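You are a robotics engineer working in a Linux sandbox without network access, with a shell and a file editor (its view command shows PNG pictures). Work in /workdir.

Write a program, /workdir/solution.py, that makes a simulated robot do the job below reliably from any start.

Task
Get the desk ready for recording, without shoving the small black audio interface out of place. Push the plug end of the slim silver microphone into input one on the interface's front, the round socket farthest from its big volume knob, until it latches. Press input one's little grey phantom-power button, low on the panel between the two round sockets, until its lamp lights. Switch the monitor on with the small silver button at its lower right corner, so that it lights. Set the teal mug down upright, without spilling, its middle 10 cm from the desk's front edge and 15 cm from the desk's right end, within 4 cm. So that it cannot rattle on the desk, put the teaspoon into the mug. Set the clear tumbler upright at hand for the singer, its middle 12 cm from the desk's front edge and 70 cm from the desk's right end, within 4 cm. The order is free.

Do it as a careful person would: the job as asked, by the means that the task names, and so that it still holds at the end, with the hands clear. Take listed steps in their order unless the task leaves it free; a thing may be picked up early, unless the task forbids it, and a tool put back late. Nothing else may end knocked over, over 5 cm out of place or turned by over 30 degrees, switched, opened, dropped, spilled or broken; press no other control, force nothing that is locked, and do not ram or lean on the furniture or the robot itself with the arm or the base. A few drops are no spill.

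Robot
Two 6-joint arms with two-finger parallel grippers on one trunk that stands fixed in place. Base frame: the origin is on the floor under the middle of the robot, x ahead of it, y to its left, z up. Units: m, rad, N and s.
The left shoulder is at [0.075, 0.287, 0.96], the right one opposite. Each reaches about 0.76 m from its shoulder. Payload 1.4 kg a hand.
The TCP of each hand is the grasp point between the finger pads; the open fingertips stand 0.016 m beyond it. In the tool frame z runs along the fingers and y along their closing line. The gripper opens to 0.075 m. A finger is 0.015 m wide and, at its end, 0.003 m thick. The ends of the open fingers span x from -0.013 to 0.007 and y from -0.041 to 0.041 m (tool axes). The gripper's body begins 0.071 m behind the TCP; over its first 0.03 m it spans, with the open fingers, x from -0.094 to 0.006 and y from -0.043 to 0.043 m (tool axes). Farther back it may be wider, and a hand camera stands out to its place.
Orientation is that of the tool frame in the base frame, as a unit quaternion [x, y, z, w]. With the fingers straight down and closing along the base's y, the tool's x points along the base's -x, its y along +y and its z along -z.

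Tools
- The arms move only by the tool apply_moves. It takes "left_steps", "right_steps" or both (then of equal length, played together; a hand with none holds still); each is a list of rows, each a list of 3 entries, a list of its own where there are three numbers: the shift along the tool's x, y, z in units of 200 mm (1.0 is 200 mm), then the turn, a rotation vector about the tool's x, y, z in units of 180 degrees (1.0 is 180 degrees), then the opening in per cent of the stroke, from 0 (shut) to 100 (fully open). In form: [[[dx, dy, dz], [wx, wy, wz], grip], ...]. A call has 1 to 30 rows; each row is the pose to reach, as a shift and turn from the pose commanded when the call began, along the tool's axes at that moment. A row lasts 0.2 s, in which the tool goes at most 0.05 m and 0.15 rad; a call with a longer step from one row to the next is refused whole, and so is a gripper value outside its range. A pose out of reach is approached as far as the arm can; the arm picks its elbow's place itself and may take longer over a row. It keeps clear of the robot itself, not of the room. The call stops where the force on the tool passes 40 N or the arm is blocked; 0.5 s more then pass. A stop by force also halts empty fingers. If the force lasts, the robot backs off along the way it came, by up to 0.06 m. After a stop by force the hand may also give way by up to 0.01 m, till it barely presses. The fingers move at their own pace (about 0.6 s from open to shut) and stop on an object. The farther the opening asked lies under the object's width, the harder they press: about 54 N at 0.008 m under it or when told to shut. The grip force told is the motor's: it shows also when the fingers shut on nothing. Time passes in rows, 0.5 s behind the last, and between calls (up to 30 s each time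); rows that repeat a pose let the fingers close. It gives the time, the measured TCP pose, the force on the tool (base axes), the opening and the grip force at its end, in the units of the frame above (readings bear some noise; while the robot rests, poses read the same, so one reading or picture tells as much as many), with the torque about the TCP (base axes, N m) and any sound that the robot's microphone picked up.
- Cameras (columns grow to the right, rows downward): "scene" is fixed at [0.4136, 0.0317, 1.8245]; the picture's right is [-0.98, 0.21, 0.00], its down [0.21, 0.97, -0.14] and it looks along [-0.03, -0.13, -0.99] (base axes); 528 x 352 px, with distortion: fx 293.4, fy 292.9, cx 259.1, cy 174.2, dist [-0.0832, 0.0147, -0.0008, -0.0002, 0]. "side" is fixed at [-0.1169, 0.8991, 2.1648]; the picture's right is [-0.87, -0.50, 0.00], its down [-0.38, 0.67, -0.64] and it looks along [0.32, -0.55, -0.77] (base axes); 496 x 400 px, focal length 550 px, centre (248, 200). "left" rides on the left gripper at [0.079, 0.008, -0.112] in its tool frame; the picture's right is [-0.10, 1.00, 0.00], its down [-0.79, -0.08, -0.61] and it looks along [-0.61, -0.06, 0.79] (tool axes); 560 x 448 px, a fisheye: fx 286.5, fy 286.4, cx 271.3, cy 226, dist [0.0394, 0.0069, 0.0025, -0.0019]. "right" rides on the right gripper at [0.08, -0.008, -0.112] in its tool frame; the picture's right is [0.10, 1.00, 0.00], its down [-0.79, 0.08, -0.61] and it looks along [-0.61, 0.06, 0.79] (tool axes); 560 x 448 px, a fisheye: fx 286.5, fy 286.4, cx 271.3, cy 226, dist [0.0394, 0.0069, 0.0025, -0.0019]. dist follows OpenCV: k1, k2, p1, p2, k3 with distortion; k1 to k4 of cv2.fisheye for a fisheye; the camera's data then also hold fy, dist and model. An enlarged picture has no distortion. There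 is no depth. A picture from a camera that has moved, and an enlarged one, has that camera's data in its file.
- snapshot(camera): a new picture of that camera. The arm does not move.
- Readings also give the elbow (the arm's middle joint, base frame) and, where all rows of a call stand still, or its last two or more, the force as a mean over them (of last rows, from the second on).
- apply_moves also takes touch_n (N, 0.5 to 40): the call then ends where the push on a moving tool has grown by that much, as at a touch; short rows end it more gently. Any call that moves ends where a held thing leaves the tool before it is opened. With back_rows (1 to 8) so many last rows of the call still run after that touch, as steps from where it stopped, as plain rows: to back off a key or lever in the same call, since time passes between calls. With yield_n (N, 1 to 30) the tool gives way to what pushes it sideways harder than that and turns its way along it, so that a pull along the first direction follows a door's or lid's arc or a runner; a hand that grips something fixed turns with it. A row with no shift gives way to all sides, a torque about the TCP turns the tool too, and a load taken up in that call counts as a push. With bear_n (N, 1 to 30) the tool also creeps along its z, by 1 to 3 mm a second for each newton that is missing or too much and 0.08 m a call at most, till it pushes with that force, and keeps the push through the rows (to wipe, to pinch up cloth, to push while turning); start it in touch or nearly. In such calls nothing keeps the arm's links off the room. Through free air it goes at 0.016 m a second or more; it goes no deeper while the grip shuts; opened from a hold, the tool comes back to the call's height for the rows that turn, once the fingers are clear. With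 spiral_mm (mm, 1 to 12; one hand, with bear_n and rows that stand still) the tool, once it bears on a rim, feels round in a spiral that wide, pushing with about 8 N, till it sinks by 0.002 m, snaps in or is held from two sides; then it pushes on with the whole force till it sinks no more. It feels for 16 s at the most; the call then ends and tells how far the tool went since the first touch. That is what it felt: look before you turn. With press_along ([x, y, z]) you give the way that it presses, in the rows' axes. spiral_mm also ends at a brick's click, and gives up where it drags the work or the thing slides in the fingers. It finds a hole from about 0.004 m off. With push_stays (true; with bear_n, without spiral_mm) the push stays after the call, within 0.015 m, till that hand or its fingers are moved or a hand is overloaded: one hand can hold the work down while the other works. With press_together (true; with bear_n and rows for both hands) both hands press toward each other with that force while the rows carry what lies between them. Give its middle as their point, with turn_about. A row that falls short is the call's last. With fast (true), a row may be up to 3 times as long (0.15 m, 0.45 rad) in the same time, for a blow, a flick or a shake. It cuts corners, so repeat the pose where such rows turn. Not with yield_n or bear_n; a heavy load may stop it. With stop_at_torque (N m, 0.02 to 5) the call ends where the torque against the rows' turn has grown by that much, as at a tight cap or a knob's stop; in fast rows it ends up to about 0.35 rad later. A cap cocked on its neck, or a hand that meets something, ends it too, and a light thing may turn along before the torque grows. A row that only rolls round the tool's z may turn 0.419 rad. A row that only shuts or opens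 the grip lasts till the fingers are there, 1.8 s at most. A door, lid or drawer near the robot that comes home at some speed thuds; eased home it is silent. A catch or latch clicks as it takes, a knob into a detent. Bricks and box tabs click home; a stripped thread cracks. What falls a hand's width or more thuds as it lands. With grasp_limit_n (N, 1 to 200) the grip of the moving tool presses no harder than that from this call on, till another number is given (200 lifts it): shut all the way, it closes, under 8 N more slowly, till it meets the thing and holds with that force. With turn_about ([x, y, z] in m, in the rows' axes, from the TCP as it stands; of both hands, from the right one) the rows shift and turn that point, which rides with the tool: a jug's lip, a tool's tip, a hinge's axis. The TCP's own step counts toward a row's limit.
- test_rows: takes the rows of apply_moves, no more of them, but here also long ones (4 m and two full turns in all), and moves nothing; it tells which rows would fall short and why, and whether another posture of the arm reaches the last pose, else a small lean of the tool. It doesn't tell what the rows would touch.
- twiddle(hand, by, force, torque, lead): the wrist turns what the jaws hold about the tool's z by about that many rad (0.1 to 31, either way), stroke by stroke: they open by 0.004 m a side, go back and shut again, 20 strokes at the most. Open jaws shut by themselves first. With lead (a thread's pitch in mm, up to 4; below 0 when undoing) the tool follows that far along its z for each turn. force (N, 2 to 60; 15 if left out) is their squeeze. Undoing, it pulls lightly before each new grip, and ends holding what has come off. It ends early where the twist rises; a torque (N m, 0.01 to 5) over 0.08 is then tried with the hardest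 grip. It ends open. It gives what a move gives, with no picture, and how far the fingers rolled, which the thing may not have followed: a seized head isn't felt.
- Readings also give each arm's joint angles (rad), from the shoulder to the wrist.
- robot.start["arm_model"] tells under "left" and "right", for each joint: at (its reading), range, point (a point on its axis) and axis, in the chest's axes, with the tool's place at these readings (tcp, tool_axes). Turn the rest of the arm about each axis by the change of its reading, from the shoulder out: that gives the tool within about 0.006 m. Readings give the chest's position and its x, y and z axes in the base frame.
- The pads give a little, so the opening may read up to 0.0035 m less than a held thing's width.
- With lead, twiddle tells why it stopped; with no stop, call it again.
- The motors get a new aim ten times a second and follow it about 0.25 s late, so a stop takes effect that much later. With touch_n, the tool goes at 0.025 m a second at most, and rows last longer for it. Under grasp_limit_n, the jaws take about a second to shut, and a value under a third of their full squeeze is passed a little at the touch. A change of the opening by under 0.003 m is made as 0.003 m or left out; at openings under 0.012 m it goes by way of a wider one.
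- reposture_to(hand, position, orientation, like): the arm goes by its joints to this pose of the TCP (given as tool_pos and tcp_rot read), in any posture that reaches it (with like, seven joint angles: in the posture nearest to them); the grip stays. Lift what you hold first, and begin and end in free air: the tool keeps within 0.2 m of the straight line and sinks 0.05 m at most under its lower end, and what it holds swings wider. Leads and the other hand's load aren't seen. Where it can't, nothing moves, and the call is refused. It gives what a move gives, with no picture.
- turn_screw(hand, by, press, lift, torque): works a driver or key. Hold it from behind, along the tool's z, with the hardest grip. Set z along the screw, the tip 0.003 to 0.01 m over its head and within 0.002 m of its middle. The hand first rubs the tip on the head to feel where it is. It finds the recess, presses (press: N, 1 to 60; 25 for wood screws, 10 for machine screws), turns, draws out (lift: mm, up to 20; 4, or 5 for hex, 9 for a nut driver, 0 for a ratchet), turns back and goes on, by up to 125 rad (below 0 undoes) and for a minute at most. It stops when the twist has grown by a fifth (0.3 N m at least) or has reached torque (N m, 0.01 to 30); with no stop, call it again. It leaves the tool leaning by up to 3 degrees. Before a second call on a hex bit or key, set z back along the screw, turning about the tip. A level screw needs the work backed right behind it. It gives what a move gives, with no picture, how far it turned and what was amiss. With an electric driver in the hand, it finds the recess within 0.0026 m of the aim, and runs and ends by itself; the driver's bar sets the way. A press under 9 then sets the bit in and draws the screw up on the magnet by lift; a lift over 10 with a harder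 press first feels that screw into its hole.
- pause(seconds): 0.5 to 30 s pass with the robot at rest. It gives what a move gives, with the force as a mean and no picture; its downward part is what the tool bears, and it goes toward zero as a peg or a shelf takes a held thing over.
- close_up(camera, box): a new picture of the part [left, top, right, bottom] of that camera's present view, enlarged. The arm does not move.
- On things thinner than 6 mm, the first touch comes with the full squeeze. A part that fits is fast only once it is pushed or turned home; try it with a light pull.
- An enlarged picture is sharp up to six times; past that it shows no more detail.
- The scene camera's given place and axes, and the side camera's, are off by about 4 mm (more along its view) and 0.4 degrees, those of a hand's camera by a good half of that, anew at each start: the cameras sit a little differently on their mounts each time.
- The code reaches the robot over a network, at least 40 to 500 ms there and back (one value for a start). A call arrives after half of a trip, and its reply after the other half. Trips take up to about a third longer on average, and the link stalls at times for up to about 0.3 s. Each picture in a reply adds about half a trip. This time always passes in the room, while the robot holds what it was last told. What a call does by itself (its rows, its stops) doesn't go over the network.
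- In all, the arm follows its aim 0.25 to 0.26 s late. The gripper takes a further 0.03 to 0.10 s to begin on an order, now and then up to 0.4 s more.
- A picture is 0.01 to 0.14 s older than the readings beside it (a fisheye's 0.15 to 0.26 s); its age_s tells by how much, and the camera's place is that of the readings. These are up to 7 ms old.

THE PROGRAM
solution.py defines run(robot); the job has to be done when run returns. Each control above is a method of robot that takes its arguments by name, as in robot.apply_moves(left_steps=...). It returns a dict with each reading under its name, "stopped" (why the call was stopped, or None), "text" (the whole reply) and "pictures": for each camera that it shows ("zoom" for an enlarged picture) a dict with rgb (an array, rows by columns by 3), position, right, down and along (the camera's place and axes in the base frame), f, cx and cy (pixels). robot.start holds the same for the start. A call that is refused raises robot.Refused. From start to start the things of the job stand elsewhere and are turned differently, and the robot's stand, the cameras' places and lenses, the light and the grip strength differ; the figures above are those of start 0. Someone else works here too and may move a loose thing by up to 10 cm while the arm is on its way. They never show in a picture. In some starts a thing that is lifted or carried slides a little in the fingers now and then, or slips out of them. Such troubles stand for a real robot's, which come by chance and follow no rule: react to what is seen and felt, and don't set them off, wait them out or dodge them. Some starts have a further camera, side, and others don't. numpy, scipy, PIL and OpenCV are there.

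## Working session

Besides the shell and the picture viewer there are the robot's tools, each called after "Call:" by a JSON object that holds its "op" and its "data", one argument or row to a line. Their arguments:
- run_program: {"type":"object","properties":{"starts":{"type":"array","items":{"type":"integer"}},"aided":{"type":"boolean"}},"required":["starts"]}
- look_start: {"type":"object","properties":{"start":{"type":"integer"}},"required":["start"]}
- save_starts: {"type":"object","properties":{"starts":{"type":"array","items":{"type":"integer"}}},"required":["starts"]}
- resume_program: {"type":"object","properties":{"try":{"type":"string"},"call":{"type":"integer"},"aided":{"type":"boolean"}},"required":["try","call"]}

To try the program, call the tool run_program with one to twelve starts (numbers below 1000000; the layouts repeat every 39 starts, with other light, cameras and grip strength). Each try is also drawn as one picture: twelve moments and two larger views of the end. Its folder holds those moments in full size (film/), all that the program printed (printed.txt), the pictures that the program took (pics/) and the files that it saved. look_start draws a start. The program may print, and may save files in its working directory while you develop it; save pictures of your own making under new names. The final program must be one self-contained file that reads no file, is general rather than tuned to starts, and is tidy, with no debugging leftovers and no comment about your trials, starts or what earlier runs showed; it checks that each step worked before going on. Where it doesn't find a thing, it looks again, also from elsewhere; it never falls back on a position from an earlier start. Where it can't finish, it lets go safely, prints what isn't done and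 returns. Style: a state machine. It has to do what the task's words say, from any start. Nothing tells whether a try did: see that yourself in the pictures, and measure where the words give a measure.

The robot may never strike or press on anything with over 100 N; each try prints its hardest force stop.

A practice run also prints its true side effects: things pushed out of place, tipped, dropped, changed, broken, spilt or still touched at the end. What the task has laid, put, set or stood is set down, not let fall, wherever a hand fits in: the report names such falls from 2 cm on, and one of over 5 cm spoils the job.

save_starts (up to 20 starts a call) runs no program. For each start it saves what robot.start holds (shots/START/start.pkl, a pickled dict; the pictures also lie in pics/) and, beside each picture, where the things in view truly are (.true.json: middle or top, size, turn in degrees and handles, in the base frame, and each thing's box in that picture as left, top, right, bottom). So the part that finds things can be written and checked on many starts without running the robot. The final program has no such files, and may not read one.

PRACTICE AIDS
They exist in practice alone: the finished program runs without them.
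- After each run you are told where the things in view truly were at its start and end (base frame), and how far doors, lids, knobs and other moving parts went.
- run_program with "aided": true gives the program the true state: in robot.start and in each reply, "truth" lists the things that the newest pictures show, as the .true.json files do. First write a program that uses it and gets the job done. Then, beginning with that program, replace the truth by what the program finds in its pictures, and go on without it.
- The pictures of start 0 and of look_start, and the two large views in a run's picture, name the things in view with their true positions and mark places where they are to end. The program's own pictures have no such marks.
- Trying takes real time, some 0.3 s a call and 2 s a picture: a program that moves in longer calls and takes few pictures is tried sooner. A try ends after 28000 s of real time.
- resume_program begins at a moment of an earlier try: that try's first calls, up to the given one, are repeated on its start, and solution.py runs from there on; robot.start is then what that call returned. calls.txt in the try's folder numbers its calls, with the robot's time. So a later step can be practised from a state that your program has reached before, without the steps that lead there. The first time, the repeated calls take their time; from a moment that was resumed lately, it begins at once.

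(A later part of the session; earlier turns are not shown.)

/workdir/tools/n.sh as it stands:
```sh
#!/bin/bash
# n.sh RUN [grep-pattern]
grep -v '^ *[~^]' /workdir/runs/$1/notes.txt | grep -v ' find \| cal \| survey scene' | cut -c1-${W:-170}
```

```bash
cd /workdir; for s in 49 45; do echo "=== $s"; W=150 tools/n.sh 037_start$s | grep -v '  line\|survey\|  aim'; done
```

```text
=== 49
#0 t0 == prepare
#16 t24 == look
#20 t24 corner scene [ 0.199 -0.373  0.728]y0
#24 t24 == choose
#24 t24 == put_spoon_in_mug
#35 t53 touch [0.357 1.162 0.163] [ 2.4 -4.4 2.9]
#39 t58 held teaspoon 0.35 [ 2.4 0.7 -1.9] [3. 0. 0.] 0.0058
#50 t75 == look
#54 t85 realign [ 0.7 -1.8 0. ]
#59 t85 == choose
#59 t85 == put_spoon_in_mug
#69 t109 touch [-3.4 3.7 11.2] [ 3.4 -6.1 -3.6]
#73 t113 held teaspoon 0.569 [-0.247 0.663 -0.899] [8. 4. 0.] 0.0068
#81 t127 held teaspoon 0.479 [ 0.597 -1.103 -0.618] [-3. 1. 1.] 0.0068
#86 t135 dip [1.5 0.2 1.5] [-0.5 4.2 -2.5]  None
#88 t139 == check_spoon
#92 t143 lean 0.9277639 [ 3. -8. 67.]
#92 t143 in mug 0.0524 None
#92 t143 == look
#95 t151 realign [ 1.4 -4.9 0. ]
#99 t151 == choose
#99 t151 == set_mug
#106 t167 pinch [-0.057 0.568 -0.001] [ 1.1 8.2 -4.3]
#108 t169 held mug 0.715 [ 0.5 -1.2 2.9] [-1. -2. 0.] 0.006
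#113 t177 held mug 0.715 [-0.267 0.151 -0.13 ] [0. 0. 0.] 0.006
#115 t181 down [-3.5 -2.2 0.7]
#117 t185 == check_spoon
#121 t188 lean 0.9597988 [ 3. 0. 52.]
#121 t188 in mug 0.0524 None
#121 t188 == look
#124 t196 realign [1.151 0.17 0.  ]
#128 t196 == choose
#128 t196 == switch_phantom_on
#128 t196 == fetch_microphone
#135 t213 pinch [ 0.935 -0.237 0.2 ] [ 4.2 -4.7 3.3]
#137 t215 held tumbler 0.733 [-0.8 -1.7 2.2] [-0. -3. -0.] 0.0048
#142 t225 held tumbler 0.7 [ 0.288 -0.041 -0.296] [-1. -0. 0.] 0.0047
#144 t230 down [-3.3 -2.2 0.8]
#146 t234 == look
#150 t242 realign [ 4.5 -2.1 0. ]
#154 t242 == choose
#154 t242 == switch_phantom_on
#154 t242 == fetch_microphone
#157 t252 mic [ 2.8 2.7 -3.7] [11.2 -2.6 -2.9]
#161 t260 grip [ 1.9 0.1 -0.2] [11.7 -2.3 -2.8]
#164 t262 held microphone 0.875 [ 2.1 -2.1 -3.5] [-3. -2. 1.] 0.0186
#177 t280 == look
#181 t289 realign [ 5.9 -0.8 0. ]
#185 t289 == choose
#185 t289 == switch_phantom_on
#197 t310 touch [7.2 3.7 8.5]
#199 t315 hold [ 3.3 11.2 1.1] None
#210 t334 gap [ 0.3 -0.2 12.5]
#211 t337   ! click  ['glide', 'aim_joints', 'lean', 'press']
#211 t337 press 0 [ 0.236 1.148 -0.302] None
#212 t339 out [-3.7 -1.2 36.4]
#213 t339 pic  None
#214 t341 == choose
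#214 t341 == plug_in
#218 t350 mic [1. 3. 3.3] [11.1 -1.8 1.6]
#222 t358 grip [ 0.261 -0.434 -1.401] [12.8 -2.1 1.7]
#225 t360 held microphone 0.841 [ 1.088 -1.459 -0.821] [-1. -1. 0.] 0.0183
#227 t365 plug [-24.7 10.7 25.6] [7. 2. 3.] 0.849 None
#229 t367 plug [ 0.6 -1.3 21.4] [ 0. 1. -0.] 0.903 None
#234 t374 plug [ 2.6 -0.7 4.4] [ 0. 1. -0.] 0.897 None
#238 t380 plug [-0.3 0.2 -7.4] [-1. -2. -1.] 0.925 None
#239 t382   ! snap  ['glide', 'aim_joints', 'lean', 'push']
#239 t382 push 4
#243 t387 pic  None None
#243 t387 == look
#253 t411 realign [6.4 0.7 0. ]
#256 t411 == choose
#256 t411 == set_tumbler
#263 t424 pinch [-0.903 0.738 0.413] [-2.5 4.  4.5]
#265 t426 held tumbler 0.683 [ 0.69 -1.194 0.41 ] [ 2. -3. 0.] 0.005
#270 t434 held tumbler 0.717 [-1.109 -1.275 0.923] [-0. 0. -0.] 0.0048
#272 t438 down [-0.994 0.839 0.534]
#274 t441 == look
#278 t449 realign [6.2 2.8 0. ]
#281 t449 == choose
#281 t449 == switch_monitor_on
#284 t456 bezel [466.7 547.2 158.4]
#286 t460 bezel [461.6 555. 157.1]
#286 t460 lamp 74 190
#293 t469 gap [-4.2 -0. 29.4]
#298 t480   ! click  ['glide', 'aim_joints', 'lean', 'press']
#298 t480 press 0 [-1.137 -0.181 -0.369] None
#299 t482 out [ 1.5 -3. 37. ]
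#302 t486 lamp 167 188
#302 t486 == look
#309 t495 == choose
#309 t495 == finish
#309 t495 end real 1.01e+03 cpu 39.6
=== 45
#0 t0 == prepare
#14 t20 == look
#18 t20 corner scene [ 0.306 -0.421  0.728]y0
#22 t20 == choose
#22 t20 == put_spoon_in_mug
#31 t46 touch [-0.3 -1.2 7.5] [ 3.2 5.8 -8. ]
#35 t50 held teaspoon 0.35 [-4.9 0.4 -4.9] [ 3. -5. -0.] 0.0053
#46 t67 == look
#50 t75 realign [1.4 3.2 0. ]
#55 t75 == choose
#55 t75 == put_spoon_in_mug
#65 t96 touch [-4.  2.3 8.8] [-12.3 -1.  -9.6]
#69 t101 held teaspoon 0.657 [ 4.4 0.2 -1.5] [-2. 4. -2.] 0.0073
#77 t112 held teaspoon 0.594 [-0.104 -0.79 -1.112] [-2. -3. 0.] 0.0073
#82 t121 dip [ 0.47 -0.049 -0.172] [-5.3 2.6 -0.1]  None
#84 t124 == check_spoon
#88 t129 lean 0.97069097 [357. -8. 57.]
#88 t129 in mug 6.23 None
#88 t129 == look
#91 t136 realign [-4.4 3.6 0. ]
#95 t136 == choose
#95 t136 == set_mug
#102 t150 pinch [ 0.334 -0.38 -0.095] [ 3.4 1.4 -1. ]
#104 t152 held mug 0.715 [ 0.025 -0.609 0.911] [-0. 1. -0.] 0.006
#109 t162 held mug 0.777 [ 0.412 -0.036 0.288] [0. 0. 0.] 0.006
#111 t166 down [-3.7 0.3 0. ]
#113 t170 == check_spoon
#117 t173 lean 0.97370446 [357.  0. 52.]
#117 t173 in mug 6.23 None
#117 t173 == look
#120 t181 realign [-2.8 5.4 0. ]
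#124 t181 == choose
#124 t181 == switch_phantom_on
#135 t200 touch [ 6.4 1.8 13.2]
#137 t205 hold [-3.9 15.5 2.9] None
#146 t221 gap [ 0.2 -0.4 14.4]
#147 t223   ! click  ['glide', 'aim_joints', 'lean', 'press']
#147 t223 press 0 [ 1.134 1.336 -0.693] None
#148 t225 out [-2.9 -1. 35.1]
#149 t225 pic  None
#150 t227 == choose
#150 t227 == plug_in
#154 t236 mic [ 2.3 -5.8 -1.1] [ 9.9 0.3 -1.9]
#158 t244 grip [ 0.483 -0.819 -0.671] [11.7 -0.1 -2.1]
#161 t246 held microphone 0.841 [ 1. -1.6 -0.4] [-1. -1. -0.] 0.0183
#163 t250 plug [-28.3 19.2 26. ] [7. 0. 0.] 0.845 None
#165 t252 plug [ 0.5 1.3 20. ] [ 0. 0. -0.] 0.865 None
#170 t260 plug [3.1 0. 6.2] [-0. 0. 0.] 0.878 None
#174 t265 plug [-0.4 0.1 -5.7] [0. 0. 0.] 0.877 None
#175 t267 push 4
#176 t267 plug [-0.3 0.1 -8.4] [-1. -0. 0.] 0.87 None
#176 t267 slid 0.486
#177 t269   ! snap  ['glide', 'aim_joints', 'lean', 'push']
#177 t269 push 5
#181 t275 pic  None None
#181 t275 == look
#191 t299 realign [-1.6 2.5 0. ]
#194 t299 == choose
#194 t299 == set_tumbler
#201 t312 pinch [ 0.059 -0.721 0.313] [ 0.3 -4.1 -0.1]
#203 t314 held tumbler 0.783 [-0.327 -1.403 1.273] [ 1. -1. 0.] 0.0053
#208 t322 held tumbler 0.275 [-5.1 -0.2 4.2] [-0. 2. -0.] 0.003
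#210 t325 down [ 1.6 -1.9 12.8]
#212 t329 SETBACK the tumbler has slipped in the hand
#212 t329 == recover
#212 t329 == look
#216 t337 realign [-1.271 0.438 0.  ]
#219 t337 == choose
#219 t337 == switch_monitor_on
#222 t345 bezel [466.6 547.4 143.5]
#224 t348 bezel [468.2 555.8 144.3]
#224 t348 lamp 58 153
#229 t354 gap [ 0.7 -1.3 28.5]
#232 t361   ! click  ['glide', 'aim_joints', 'lean', 'press']
#232 t361 press 0 [-0.202 -0.05 -0.409] None
#233 t363 out [-0.1 -6.8 36.4]
#236 t366 lamp 55 153
#236 t366 == look
#243 t376 == choose
#243 t376 == switch_monitor_on
#246 t383 bezel [466.2 547.2 143.4]
#248 t386 bezel [468.4 555.8 144.4]
#248 t386 lamp 62 162
#253 t392 gap [-0.5 -0.5 28.6]
#254 t395   ! click  ['glide', 'aim_joints', 'lean', 'press']
#254 t395 press 0 [-0.599 0.185 -0.734] None
#255 t397 out [-0.3 -6.1 35.2]
#258 t401 lamp 124 152
#258 t401 == look
#265 t410 == choose
#265 t410 == finish
#265 t410 end real 830 cpu 32.8
```

View /workdir/runs/037_start52/film.png

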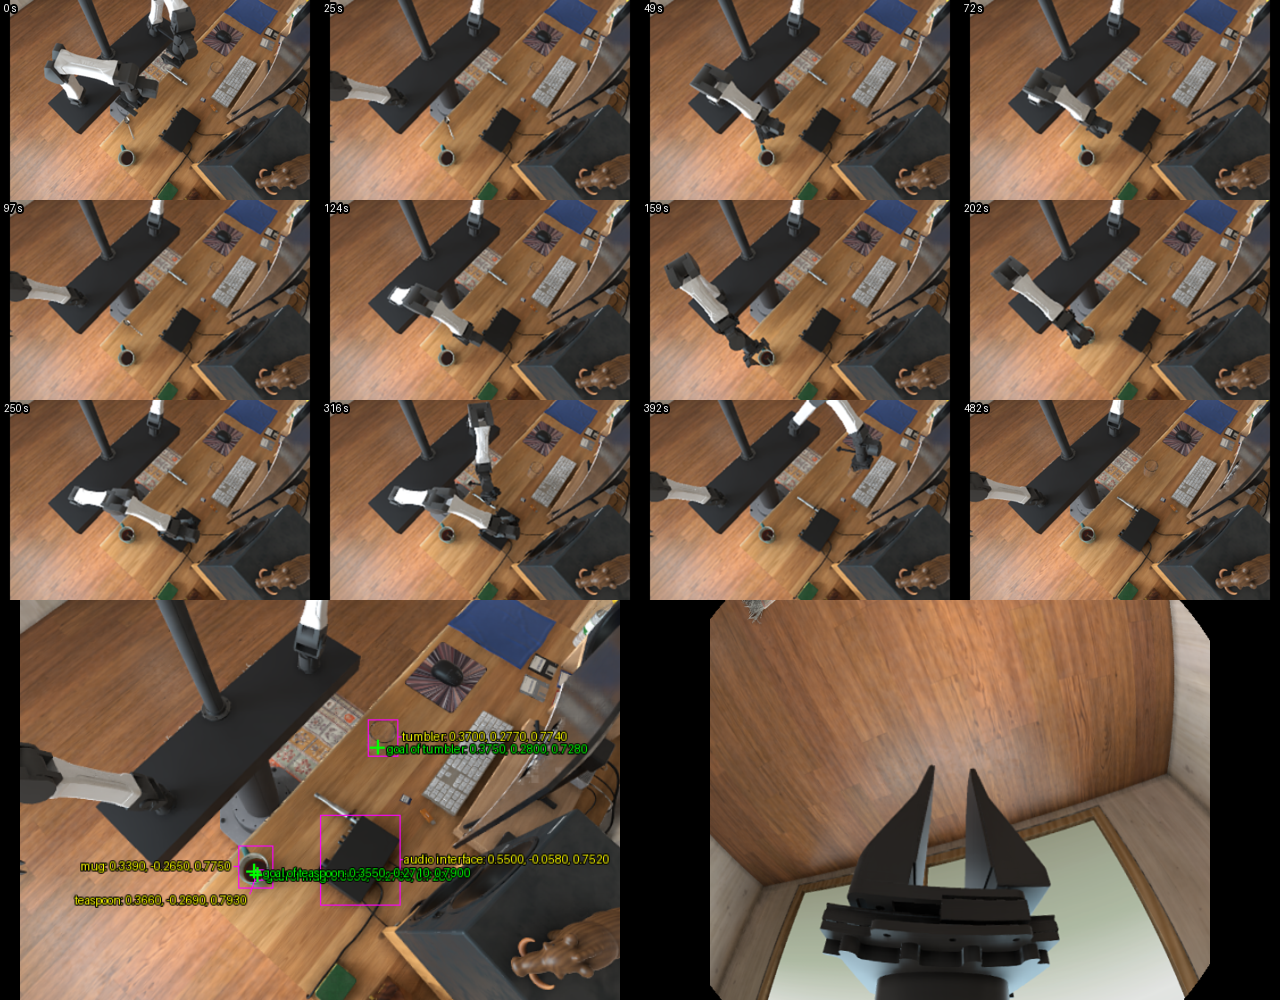

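```bash
cd /workdir; cat tools/c.py; cat tools/pics.py
```

```text
import sys,pickle,numpy as np,re
# c.py run first last side
L=pickle.load(open(f'/workdir/runs/{sys.argv[1]}/log.pkl','rb')); side=sys.argv[4]
for i in range(int(sys.argv[2]),int(sys.argv[3])+1):
    n,k,r=L[i]
    if n in('close_up','snapshot'): continue
    if 'refused' in r: print(i,n,r['refused'][:200]); continue
    extra=' '.join(l for l in r['text'].split('\n') if not re.match(r'(time|left_|right_|chest|truth)',l))[:int(sys.argv[5]) if len(sys.argv)>5 else 0]
    print(i,r['by'][2:5],len(k.get(side+'_steps',[])),r[side+'_tool_pos'],r[side+'_wrist_force'],r[side+'_moment'],[r[side+'_joint angles'][j] for j in (0,1,3,4,5,6)],extra)
import sys,pickle,cv2,numpy as np,glob
# pics.py cols size run:sel,sel,.. run:...   sel = call number or calling function name
cols,size=int(sys.argv[1]),int(sys.argv[2]); ims=[]
for arg in sys.argv[3:]:
  pat,sel=arg.split(':'); sel=sel.split(',')
  for d in sorted(glob.glob(f'/workdir/runs/{pat}*' if '_' not in pat else f'/workdir/runs/{pat}')):
    run=d.split('/')[-1]; got=[]
    for i,(n,k,r) in enumerate(pickle.load(open(d+'/log.pkl','rb'))):
        if r.get('pictures') and n!='start' and (str(i) in sel or any(f in sel for f in r.get('by',[])[:5])):
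            im=list(r['pictures'].values())[0]['rgb'][:,:,::-1]; s=size/max(im.shape[:2]); im=cv2.resize(im,None,fx=s,fy=s,interpolation=cv2.INTER_AREA if s<1 else cv2.INTER_CUBIC)
            cv2.putText(im,f"{run.replace('start','')} #{i}",(3,12),0,0.4,(0,255,255),1); got.append(im)
    ims+=got[-1:] if 'last' in sel else got[:1] if 'first' in sel else got
H=max(i.shape[0] for i in ims);W=max(i.shape[1] for i in ims)
while len(ims)%cols: ims.append(np.zeros((H,W,3),np.uint8))
ims=[cv2.copyMakeBorder(i,0,H-i.shape[0],0,W-i.shape[1],0) for i in ims]
cv2.imwrite('/workdir/view/a.png',np.vstack([np.hstack(ims[i:i+cols]) for i in range(0,len(ims),cols)])); print(len(ims))
```

```bash
cd /workdir; cat src/30_faces.py
```

```text
# ---------------------------------------------------------------- flat faces with controls
# A face's axes: x to the right, y up, z out of it. Its marks are given in millimetres.

GRAIN = 5.0                                       # pixels a millimetre in a mark's stamp


def lattice(half_width, half_height, grain):
    """Millimetre coordinates of a patch's pixels, top row first."""
    x, y = (np.arange(-round(h * grain), round(h * grain) + 1) / grain for h in (half_width, half_height))
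    return np.meshgrid(x, -y)


def flattened(picture, plane, half_width, half_height, grain, layer=None):
    """What the picture shows on a plane's x-y axes, and where it shows anything."""
    x, y = lattice(half_width, half_height, grain)
    pixels = picture.pixel(plane(np.stack([x, y, 0 * x], -1) / 1000))
    return picture.sample(pixels, layer), picture.holds(pixels)


def best_match(image, stamp):
    """Score of a stamp's best place in an image, and that place (right, up) from the middle."""
    scores = cv2.matchTemplate(image, stamp, cv2.TM_CCOEFF_NORMED)
    _, score, _, (col, row) = cv2.minMaxLoc(scores)
    if not (0 < row < scores.shape[0] - 1 and 0 < col < scores.shape[1] - 1):
        return 0.0, np.zeros(2)
    across, down = scores[row, col - 1:col + 2], scores[row - 1:row + 2, col]
    fine = [0.5 * (s[0] - s[2]) / min(s[0] - 2 * s[1] + s[2], -1e-6) for s in (across, down)]
    return score, (np.array([col, row]) + fine - (np.array(scores.shape[::-1]) - 1) / 2) * [1, -1]


def lettering(text, width, height):
    ink = cv2.putText(np.zeros((90, 500), np.uint8), text, (10, 60), cv2.FONT_HERSHEY_SIMPLEX, 1.5, 255, 7)
    left, top, w, h = cv2.boundingRect(ink)
    x, y = lattice(width / 2 + 1, height / 2 + 1, GRAIN)
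    cols, rows = left + (w - 1) * (0.5 + x / width), top + (h - 1) * (0.5 - y / height)
    soft = cv2.GaussianBlur(ink.astype(np.float32) / 255, (0, 0), 3.0)
    return cv2.remap(soft, cols.astype(np.float32), rows.astype(np.float32), cv2.INTER_LINEAR)


def drawn(half_width, half_height, shade, grain=GRAIN):
    """A stamp from a function of x and y."""
    shape = lattice(half_width, half_height, grain)[0].shape
    x, y = ((np.arange(3 * n) - (3 * n - 1) / 2) / (3 * grain) for n in shape[::-1])
    fine = cv2.GaussianBlur(shade(*np.meshgrid(x, -y)).astype(np.float32), (0, 0), 3.0)
    return cv2.resize(fine, shape[::-1], interpolation=cv2.INTER_AREA)


def block(x, y, width, height):
    return (np.abs(x) < width / 2) & (np.abs(y) < height / 2)


class Face:
    """Finds a flat face by its marks. Subclasses give name, marks, enough (of them), middle, sketch and ink."""

    SKETCH_GRAIN = 1.5

    def roughly(self, picture, guess, reach, scales):
        """Slide, spin and scale the face's sketch over the picture; the likeliest poses, best first."""
        grain, middle = self.SKETCH_GRAIN, np.array(self.middle) / 1000
        half = np.array(self.sketch.shape[::-1]) / 2 / grain + reach
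        flat, seen = flattened(picture, guess.shifted(guess.R @ middle), *half, grain)
        ink = cv2.GaussianBlur(self.ink(flat).astype(np.float32) * seen, (0, 0), 1.2)
        ink += 4 * (np.indices(ink.shape).sum(0) % 2)          # keeps blank parts from matching anything
        centre, trials = (np.array(ink.shape[::-1]) - 1) / 2, []
        for spin in range(-9, 10, 3):
            for scale in scales:
                warp = cv2.getRotationMatrix2D(tuple(centre), -spin, 1 / scale)
                score, place = best_match(cv2.warpAffine(ink, warp, ink.shape[::-1], borderMode=cv2.BORDER_REFLECT), self.sketch)
                trials.append((score, np.radians(spin), scale, *place))
        for _, spin, scale, right, up in sorted(trials, reverse=True)[:6]:
            R = guess.R @ turn(EZ * spin)
            apparent = guess(middle) + R @ [right, up, 0] * scale / grain / 1000
            yield Pose(picture.pose.p + (apparent - picture.pose.p) / scale - R @ middle, R)

    def sightings(self, picture, pose, reach):
        """The marks that the picture shows near where they should be, with their pixels."""
        grey = np.sqrt(picture.rgb.min(2).astype(np.float32))
        found = {}
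        for name, (place, stamp) in self.marks.items():
            plane = Pose(pose(np.array(place) / 1000), pose.R)
            half = (np.array(stamp.shape[::-1]) - 1) / 2 / GRAIN + reach
            patch, seen = flattened(picture, plane, *half, GRAIN, grey)
            score, offset = best_match(patch, stamp)
            if score > 0.62 and seen.mean() > 0.9 and patch.std() > 0.4:
                found[name] = picture.pixel(plane(np.r_[offset / GRAIN / 1000, 0]))
        return found

    def exactly(self, picture, pose, axes, play):
        """Refine a pose that is good to a few millimetres; None if the marks do not bear it out."""
        for reach in (4.0, 2.0, 1.2):
            found = self.sightings(picture, pose, reach)
            if len(found) < self.enough:
                return None
            places = np.array([self.marks[name][0] for name in found]) / 1000
            pixels = np.array(list(found.values()))
            per_mm = picture.focal[0] / np.linalg.norm(pose.p - picture.pose.p) / 1000

            def misses(change):
                moved = pose.nudged(change)
                off = (picture.pixel(moved(places)) - pixels) / max(0.1 * per_mm, 0.3)
                return np.r_[(off / (1 + off ** 2) ** 0.25).ravel(), turn_of(moved.R @ axes.T) / play]

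            change = least_squares(misses, np.zeros(6), x_scale=[1e-3] * 3 + [0.02] * 3).x
            good = np.linalg.norm(misses(change)[:-3].reshape(-1, 2), axis=1) < 2
            pose = pose.nudged(change)
        return pose if good.sum() >= self.enough and np.ptp(places[good, 0]) > 0.03 else None

    def find(self, picture, guess, reach=25, spread=0.15, play=0.05):
        """The face's pose; the guess may be off by reach (mm), spread (of its distance) and play (rad)."""
        scales = np.exp(np.linspace(-spread, spread, 2 * int(np.ceil(spread / 0.07)) + 1))
        for rough in self.roughly(picture, guess, reach, scales):
            pose = self.exactly(picture, rough, guess.R, play)
            if pose is not None:
                return pose
        raise Setback(f"{self.name} is not in sight")


class Panel(Face):
    """The interface's front. The origin is the middle of socket one."""

    name = "the interface's panel"
    middle, extent, enough = (40, 0, 0), 0.055, 4
    button = np.array([0.0210, -0.0093, 0.0024])
    rim = np.array([0.0, 0.0, 0.0011])

    def __init__(self):
        self.marks = {"maker": ((83.78, -13.73, 0), lettering("Ampelvo", 18.0, 4.0)),
                      "mix": ((82.83, -4.28, 0), lettering("MIX", 6.6, 2.6))}
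        for number, a in ((1, 0.0), (2, 43.0)):
            self.marks.update({
                f"mic {number}": ((a - 7.44, -16.32, 0), lettering("MIC", 7.1, 2.7)),
                f"line {number}": ((a + 4.86, -16.35, 0), lettering(f"LINE {number}", 11.2, 2.7)),
                f"volts {number}": ((a + 19.72, -16.39, 0), lettering("48V", 6.7, 2.7)),
                f"gain {number}": ((a + 19.83, 17.03, 0), lettering("GAIN", 8.0, 2.6)),
                f"button {number}": ((a + 21.04, -9.33, 2.4), drawn(5.5, 4, lambda x, y: block(x, y, 8, 5))),
                f"tab {number}": ((a + 0.08, 16.28, 5.7), drawn(6, 5, lambda x, y: block(x, y, 8.6, 7))),
                f"socket {number}": ((a, 3.0, 1.1), drawn(10, 7, lambda x, y: np.hypot(x, y + 3) > 8.8))})
        self.sketch = drawn(60, 21, self.print_at, self.SKETCH_GRAIN)

    def print_at(self, x, y):
        flat = [(place, np.array(stamp.shape[::-1]) / GRAIN - 2.5) for place, stamp in self.marks.values()
                if place[2] == 0 or place[2] == 1000 * self.button[2]]
        return sum(block(x + self.middle[0] - place[0], y - place[1], *size) for place, size in flat)

    @staticmethod
    def ink(flat):
        return cv2.morphologyEx(flat.min(2), cv2.MORPH_TOPHAT, np.ones((11, 11), np.uint8))


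class Bezel(Face):
    """The right end of the monitor's pale lower rim. The origin is the foot of its button."""

    name = "the monitor's button"
    middle, extent, enough = (5, 0, 0), 0.042, 3
    button = np.array([0.0, 0.0, 0.0028])
    lamp = np.array([-0.0233, -0.0008, 0.0])
    curl = -11 * DEGREE                           # the screen is curved, so its end faces inward

    def __init__(self):
        self.marks = {"button": ((0, 0, 1.7), drawn(7.5, 5, lambda x, y: ~block(x, y, 10.4, 6.8))),
                      "lamp": ((-23.3, -0.8, 0), drawn(3.5, 3.5, lambda x, y: np.hypot(x, y) > 1.5)),
                      "upper corner": ((41.76, 5.9, 0), drawn(2, 2, lambda x, y: (x < 0) & (y < 0))),
                      "lower corner": ((41.76, -6.1, 0), drawn(2, 2, lambda x, y: (x < 0) & (y > 0)))}
        self.sketch = drawn(44, 12, self.shade_at, self.SKETCH_GRAIN)

    def shade_at(self, x, y):
        x = x + self.middle[0]
        return ((x < 42) & (np.abs(y) < 6)) - 0.8 * block(x, y, 11, 7) - 0.8 * (np.hypot(x + 23, y + 1) < 1.5)

    @staticmethod
    def ink(flat):
        return flat.min(2)

    def find(self, picture, guess, *doubts):
        """Its few marks give the place well but the turn poorly, so it keeps the turn of the guess."""
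        return Pose(super().find(picture, guess, *doubts).p, guess.R)

    def lit(self, picture, pose):
        """Whether the lamp, a dark dot when off, is nearly as bright as the pale rim around it."""
        green = flattened(picture, pose.shifted(pose.R @ self.lamp), 3.5, 2.5, GRAIN)[0][..., 1]
        darkest, rim = cv2.blur(green, (5, 5)).min(), np.percentile(green, 70)
        note("lamp", darkest, rim)
        return bool(darkest > 0.7 * rim)


PANEL, BEZEL = Panel(), Bezel()
```

```bash
cd /workdir; python3 tools/c.py 037_start45 229 234 left 300; python3 tools/c.py 037_start45 253 256 left 300; python3 tools/pics.py 3 400 037_start45:224,236,248,258,149,181; for s in 46 47 51 52; do echo "=== $s"; W=150 tools/n.sh 037_start$s | grep 'click\|press \|lamp\|SETB\|hold\|snap\|REFUS\|gap'; done
```

```text
230 ['glide', 'run_up', 'line_up'] 3 [0.7151, 0.1438, 0.8544] [5.9, -0.1, -3.0] [0.02, 0.07, -0.03] [0.25, 1.044, 1.463, -0.792, 1.635, 0.016] left joints allow a turn about the tool's z of: [1.92, -1.92]
231 ['run_up', 'line_up', 'press'] 8 [0.7279, 0.145, 0.8748] [-5.3, 0.4, 1.7] [-0.05, -0.07, 0.03] [0.239, 1.045, 1.403, -0.78, 1.618, 0.003] left joints allow a turn about the tool's z of: [1.92, -1.92]
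232 ['glide', 'aim_joints', 'lean'] 12 [0.7555, 0.1393, 0.8741] [-7.6, 2.4, 1.6] [-0.05, -0.08, 0.04] [0.237, 1.148, 1.182, -0.653, 1.616, 0.003] left joints allow a turn about the tool's z of: [1.92, -1.92] heard: click
233 ['glide', 'step_to', 'draw_back'] 8 [0.7194, 0.1461, 0.8676] [4.8, -0.4, -2.6] [-0.01, 0.1, -0.07] [0.243, 1.028, 1.449, -0.784, 1.627, 0.003] left joints allow a turn about the tool's z of: [1.92, -1.92]
234 ['glide', 'step_to', 'switch_monitor_on'] 7 [0.6911, 0.1515, 0.8747] [5.9, -1.4, -2.5] [0.02, 0.08, 0.04] [0.243, 0.93, 1.642, -0.899, 1.613, 0.003] left joints allow a turn about the tool's z of: [1.92, -1.92]
254 ['glide', 'aim_joints', 'lean'] 12 [0.7558, 0.1403, 0.8741] [-8.6, 2.8, 1.5] [-0.12, -0.09, 0.02] [0.236, 1.147, 1.182, -0.649, 1.613, 0.005] left joints allow a turn about the tool's z of: [1.92, -1.92] heard: click
255 ['glide', 'step_to', 'draw_back'] 8 [0.7205, 0.1468, 0.8681] [6.1, -0.9, -2.0] [-0.01, 0.06, -0.05] [0.239, 1.028, 1.443, -0.775, 1.621, 0.002] left joints allow a turn about the tool's z of: [1.92, -1.92]
256 ['glide', 'step_to', 'switch_monitor_on'] 7 [0.6902, 0.1527, 0.8749] [5.2, -0.7, -2.4] [0.03, 0.06, -0.03] [0.243, 0.927, 1.651, -0.904, 1.621, 0.009] left joints allow a turn about the tool's z of: [1.92, -1.92]
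6
=== 46
#106 t166 hold [ 1.5 11.  2.9] None
#117 t187 gap [-1.1 -1.1 13.9]
#122 t196   ! click, click  ['glide', 'aim_joints', 'lean', 'press']
#122 t196 press 0 [ 0.2 1.7 -0.8] None
#174 t279   ! snap  ['glide', 'aim_joints', 'lean', 'push']
#221 t362 lamp 74 194
#226 t368 gap [ 0.7 0.4 28.8]
#227 t371   ! click  ['glide', 'aim_joints', 'lean', 'press']
#227 t371 press 0 [ 0.207 0.708 -0.788] None
#231 t378 lamp 179 215
=== 47
#107 t168 hold [-2.9 12.7 -0.9] None
#116 t185 gap [ 1.3 0.4 13. ]
#121 t195   ! click  ['glide', 'aim_joints', 'lean', 'press']
#121 t195 press 0 [ 1.267 1.304 -0.033] None
#152 t245   ! snap  ['glide', 'aim_joints', 'lean', 'push']
#199 t328 lamp 65 176
#204 t334 gap [-0.1 0.1 29.3]
#205 t338 press 0 [ 0.571 0.889 -1.232] None
#206 t339   ! click  ['glide', 'aim_joints', 'lean', 'press']
#206 t339 press 1 [ 0.6 1.2 -2.1] None
#210 t344 lamp 152 166
=== 51
#106 t153 hold [-5.3 17.6 0.7] None
#121 t180 gap [ 0.7 1.6 12.2]
#128 t193   ! click  ['glide', 'aim_joints', 'lean', 'press']
#128 t193 press 0 [ 0.775 -0.336 -0.057] None
#154 t235   ! snap  ['glide', 'aim_joints', 'lean', 'push']
#201 t316 lamp 55 158
#206 t322 gap [ 1. -0.6 26.7]
#219 t346   ! click  ['glide', 'aim_joints', 'lean', 'press']
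#219 t346 press 0 [ 0.3 1.8 -1.4] None
#223 t352 lamp 148 162
=== 52
#141 t257 hold [ 2.8 13.  3.8] None
#150 t276 gap [ 0.3 -0.1 14.8]
#151 t279   ! click  ['glide', 'aim_joints', 'lean', 'press']
#151 t279 press 0 [-0.  1.9 -0.6] None
#185 t346   ! snap  ['glide', 'aim_joints', 'lean', 'push']
#232 t443 lamp 53 156
#237 t450 gap [-0.7 -1.7 29.6]
#242 t463   ! click  ['glide', 'aim_joints', 'lean', 'press']
#242 t463 press 0 [-0.38 0.19 -0.07] None
#246 t469 lamp 147 166
```

View /workdir/view/a.png

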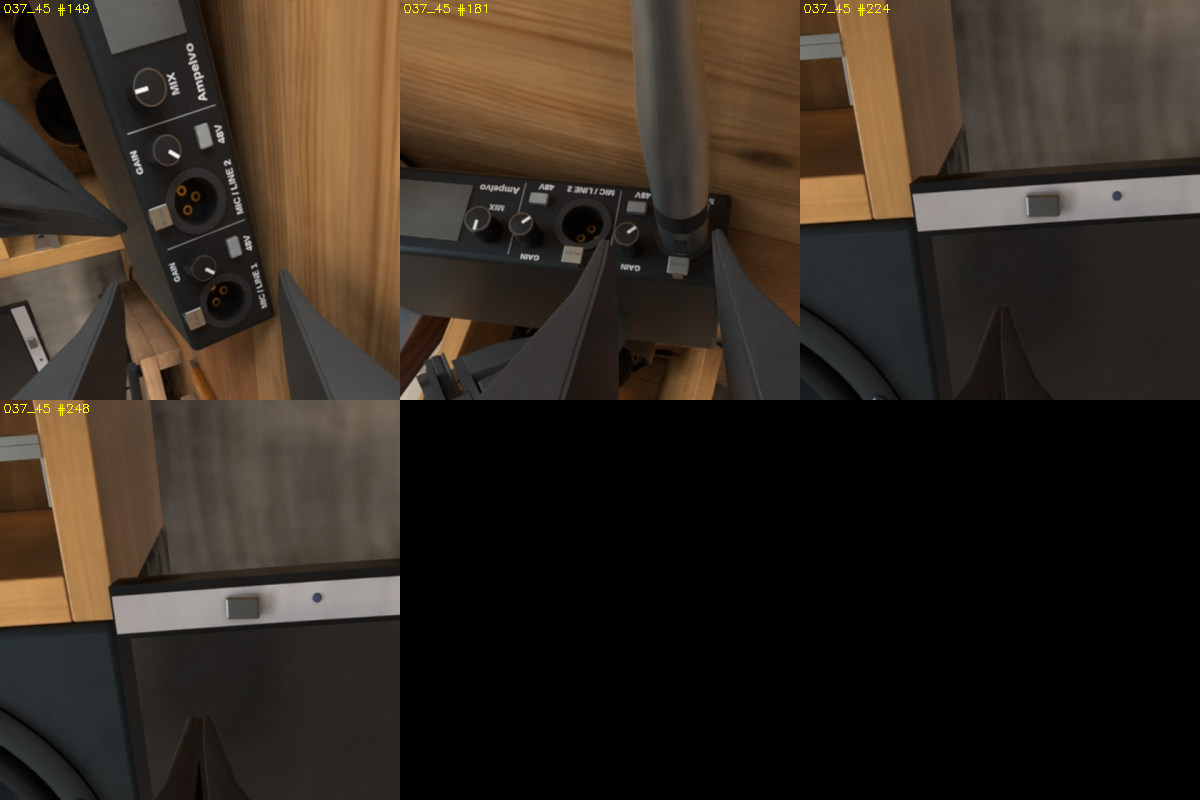

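```bash
cd /workdir; cat > /tmp/t1.py <<'E'
import pickle,glob,json,collections
names=collections.Counter(); ex={}
for d in sorted(glob.glob('runs/0[0-3]*/log.pkl')):
    try: L=pickle.load(open(d,'rb'))
    except Exception as e: continue
    for it in L:
        r=it[-1] if isinstance(it,tuple) else it
        if isinstance(r,dict):
            for t in r.get('truth',[]) or []:
                names[t['name']]+=1; ex[t['name']]=t
print(sorted(names))
for n in ex:
    if any(k in n for k in ('phantom','48','lamp','monitor power','LED','light','interface')): print(ex[n])
E
python3 /tmp/t1.py | cut -c1-2500; grep -l -i 'phantom' runs/*/*.txt | head -30
```

```text
['altgr key', 'audio cable', 'audio interface', 'carved warthog', 'clear key', 'computer keyboard', 'condenser microphone', 'desk front', 'down key', 'enter key', 'headphone cord', 'headphone plug', 'headphone volume knob', 'input one gain knob', 'input one phantom power button', 'input one release tab', 'input two gain knob', 'input two phantom power button', 'input two release tab', 'interface usb cable', 'keypad eight key', 'keypad equals key', 'keypad five key', 'keypad four key', 'keypad minus key', 'keypad nine key', 'keypad one key', 'keypad plus key', 'keypad point key', 'keypad six key', 'keypad slash key', 'keypad star key', 'keypad three key', 'keypad two key', 'keypad zero key', 'left key', 'left mouse button', 'louder key', 'main volume knob', 'memory card', 'menu key', 'metronome', 'metronome pendulum', 'metronome stop slide', 'metronome weight', 'metronome winding key', 'monitor mix knob', 'monitor power button', 'mouse pad', 'mug', 'point key', 'portable hard drive', 'quieter key', 'return key', 'right ctrl key', 'right key', 'right mouse button', 'right shift key', 'right speaker power switch',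 'scroll wheel', 'slash key', 'sleep key', 'sponge', 'studio speaker', 'teaspoon', 'tumbler', 'up key', 'usb stick', 'wireless mouse', 'wooden speaker stand']
{'name': 'audio interface', 'centre': [0.499, -0.056, 0.751], 'size': [0.213, 0.043, 0.129], 'yaw': -86.0, 'tilt': 90, 'foot_top_z': [0.728, 0.774]}
{'name': 'monitor power button', 'centre': [0.671, 0.135, 0.868], 'handles': [[0.67, 0.135, 0.868]], 'moves': 'slides', 'axis': [1.0, 0.0, 0.0], 'now': -0.0, 'shut_open': [0.0, 0.002]}
{'name': 'input one phantom power button', 'centre': [0.428, 0.006, 0.741], 'handles': [[0.427, 0.006, 0.741]], 'moves': 'slides', 'axis': [1.0, 0.08, 0.0], 'now': -0.0, 'shut_open': [0.0, 0.002]}
{'name': 'input two phantom power button', 'centre': [0.432, -0.037, 0.742], 'handles': [[0.43, -0.037, 0.742]], 'moves': 'slides', 'axis': [1.0, 0.08, 0.0], 'now': -0.0, 'shut_open': [0.0, 0.002]}
{'name': 'interface usb cable', 'centre': [0.841, 0.285, 0.739], 'corners': [[0.954, 0.576, 0.775], [0.905, 0.597, 0.79], [0.566, 0.038, 0.749], [0.594, 0.043, 0.747]], 'top_z': 0.791}
runs/032_start1/notes.txt
runs/032_start1/printed.txt
runs/032_start9/notes.txt
runs/032_start9/printed.txt
runs/033_start5/notes.txt
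runs/035_start1/notes.txt
runs/035_start10/notes.txt
runs/035_start10/printed.txt
runs/035_start11/notes.txt
runs/035_start11/printed.txt
runs/035_start9/notes.txt
runs/036_start1/notes.txt
runs/036_start10/notes.txt
runs/036_start10/printed.txt
runs/036_start11/notes.txt
runs/036_start9/notes.txt
runs/037_start45/notes.txt
runs/037_start46/notes.txt
runs/037_start47/notes.txt
runs/037_start49/notes.txt
runs/037_start51/notes.txt
runs/037_start52/notes.txt
```

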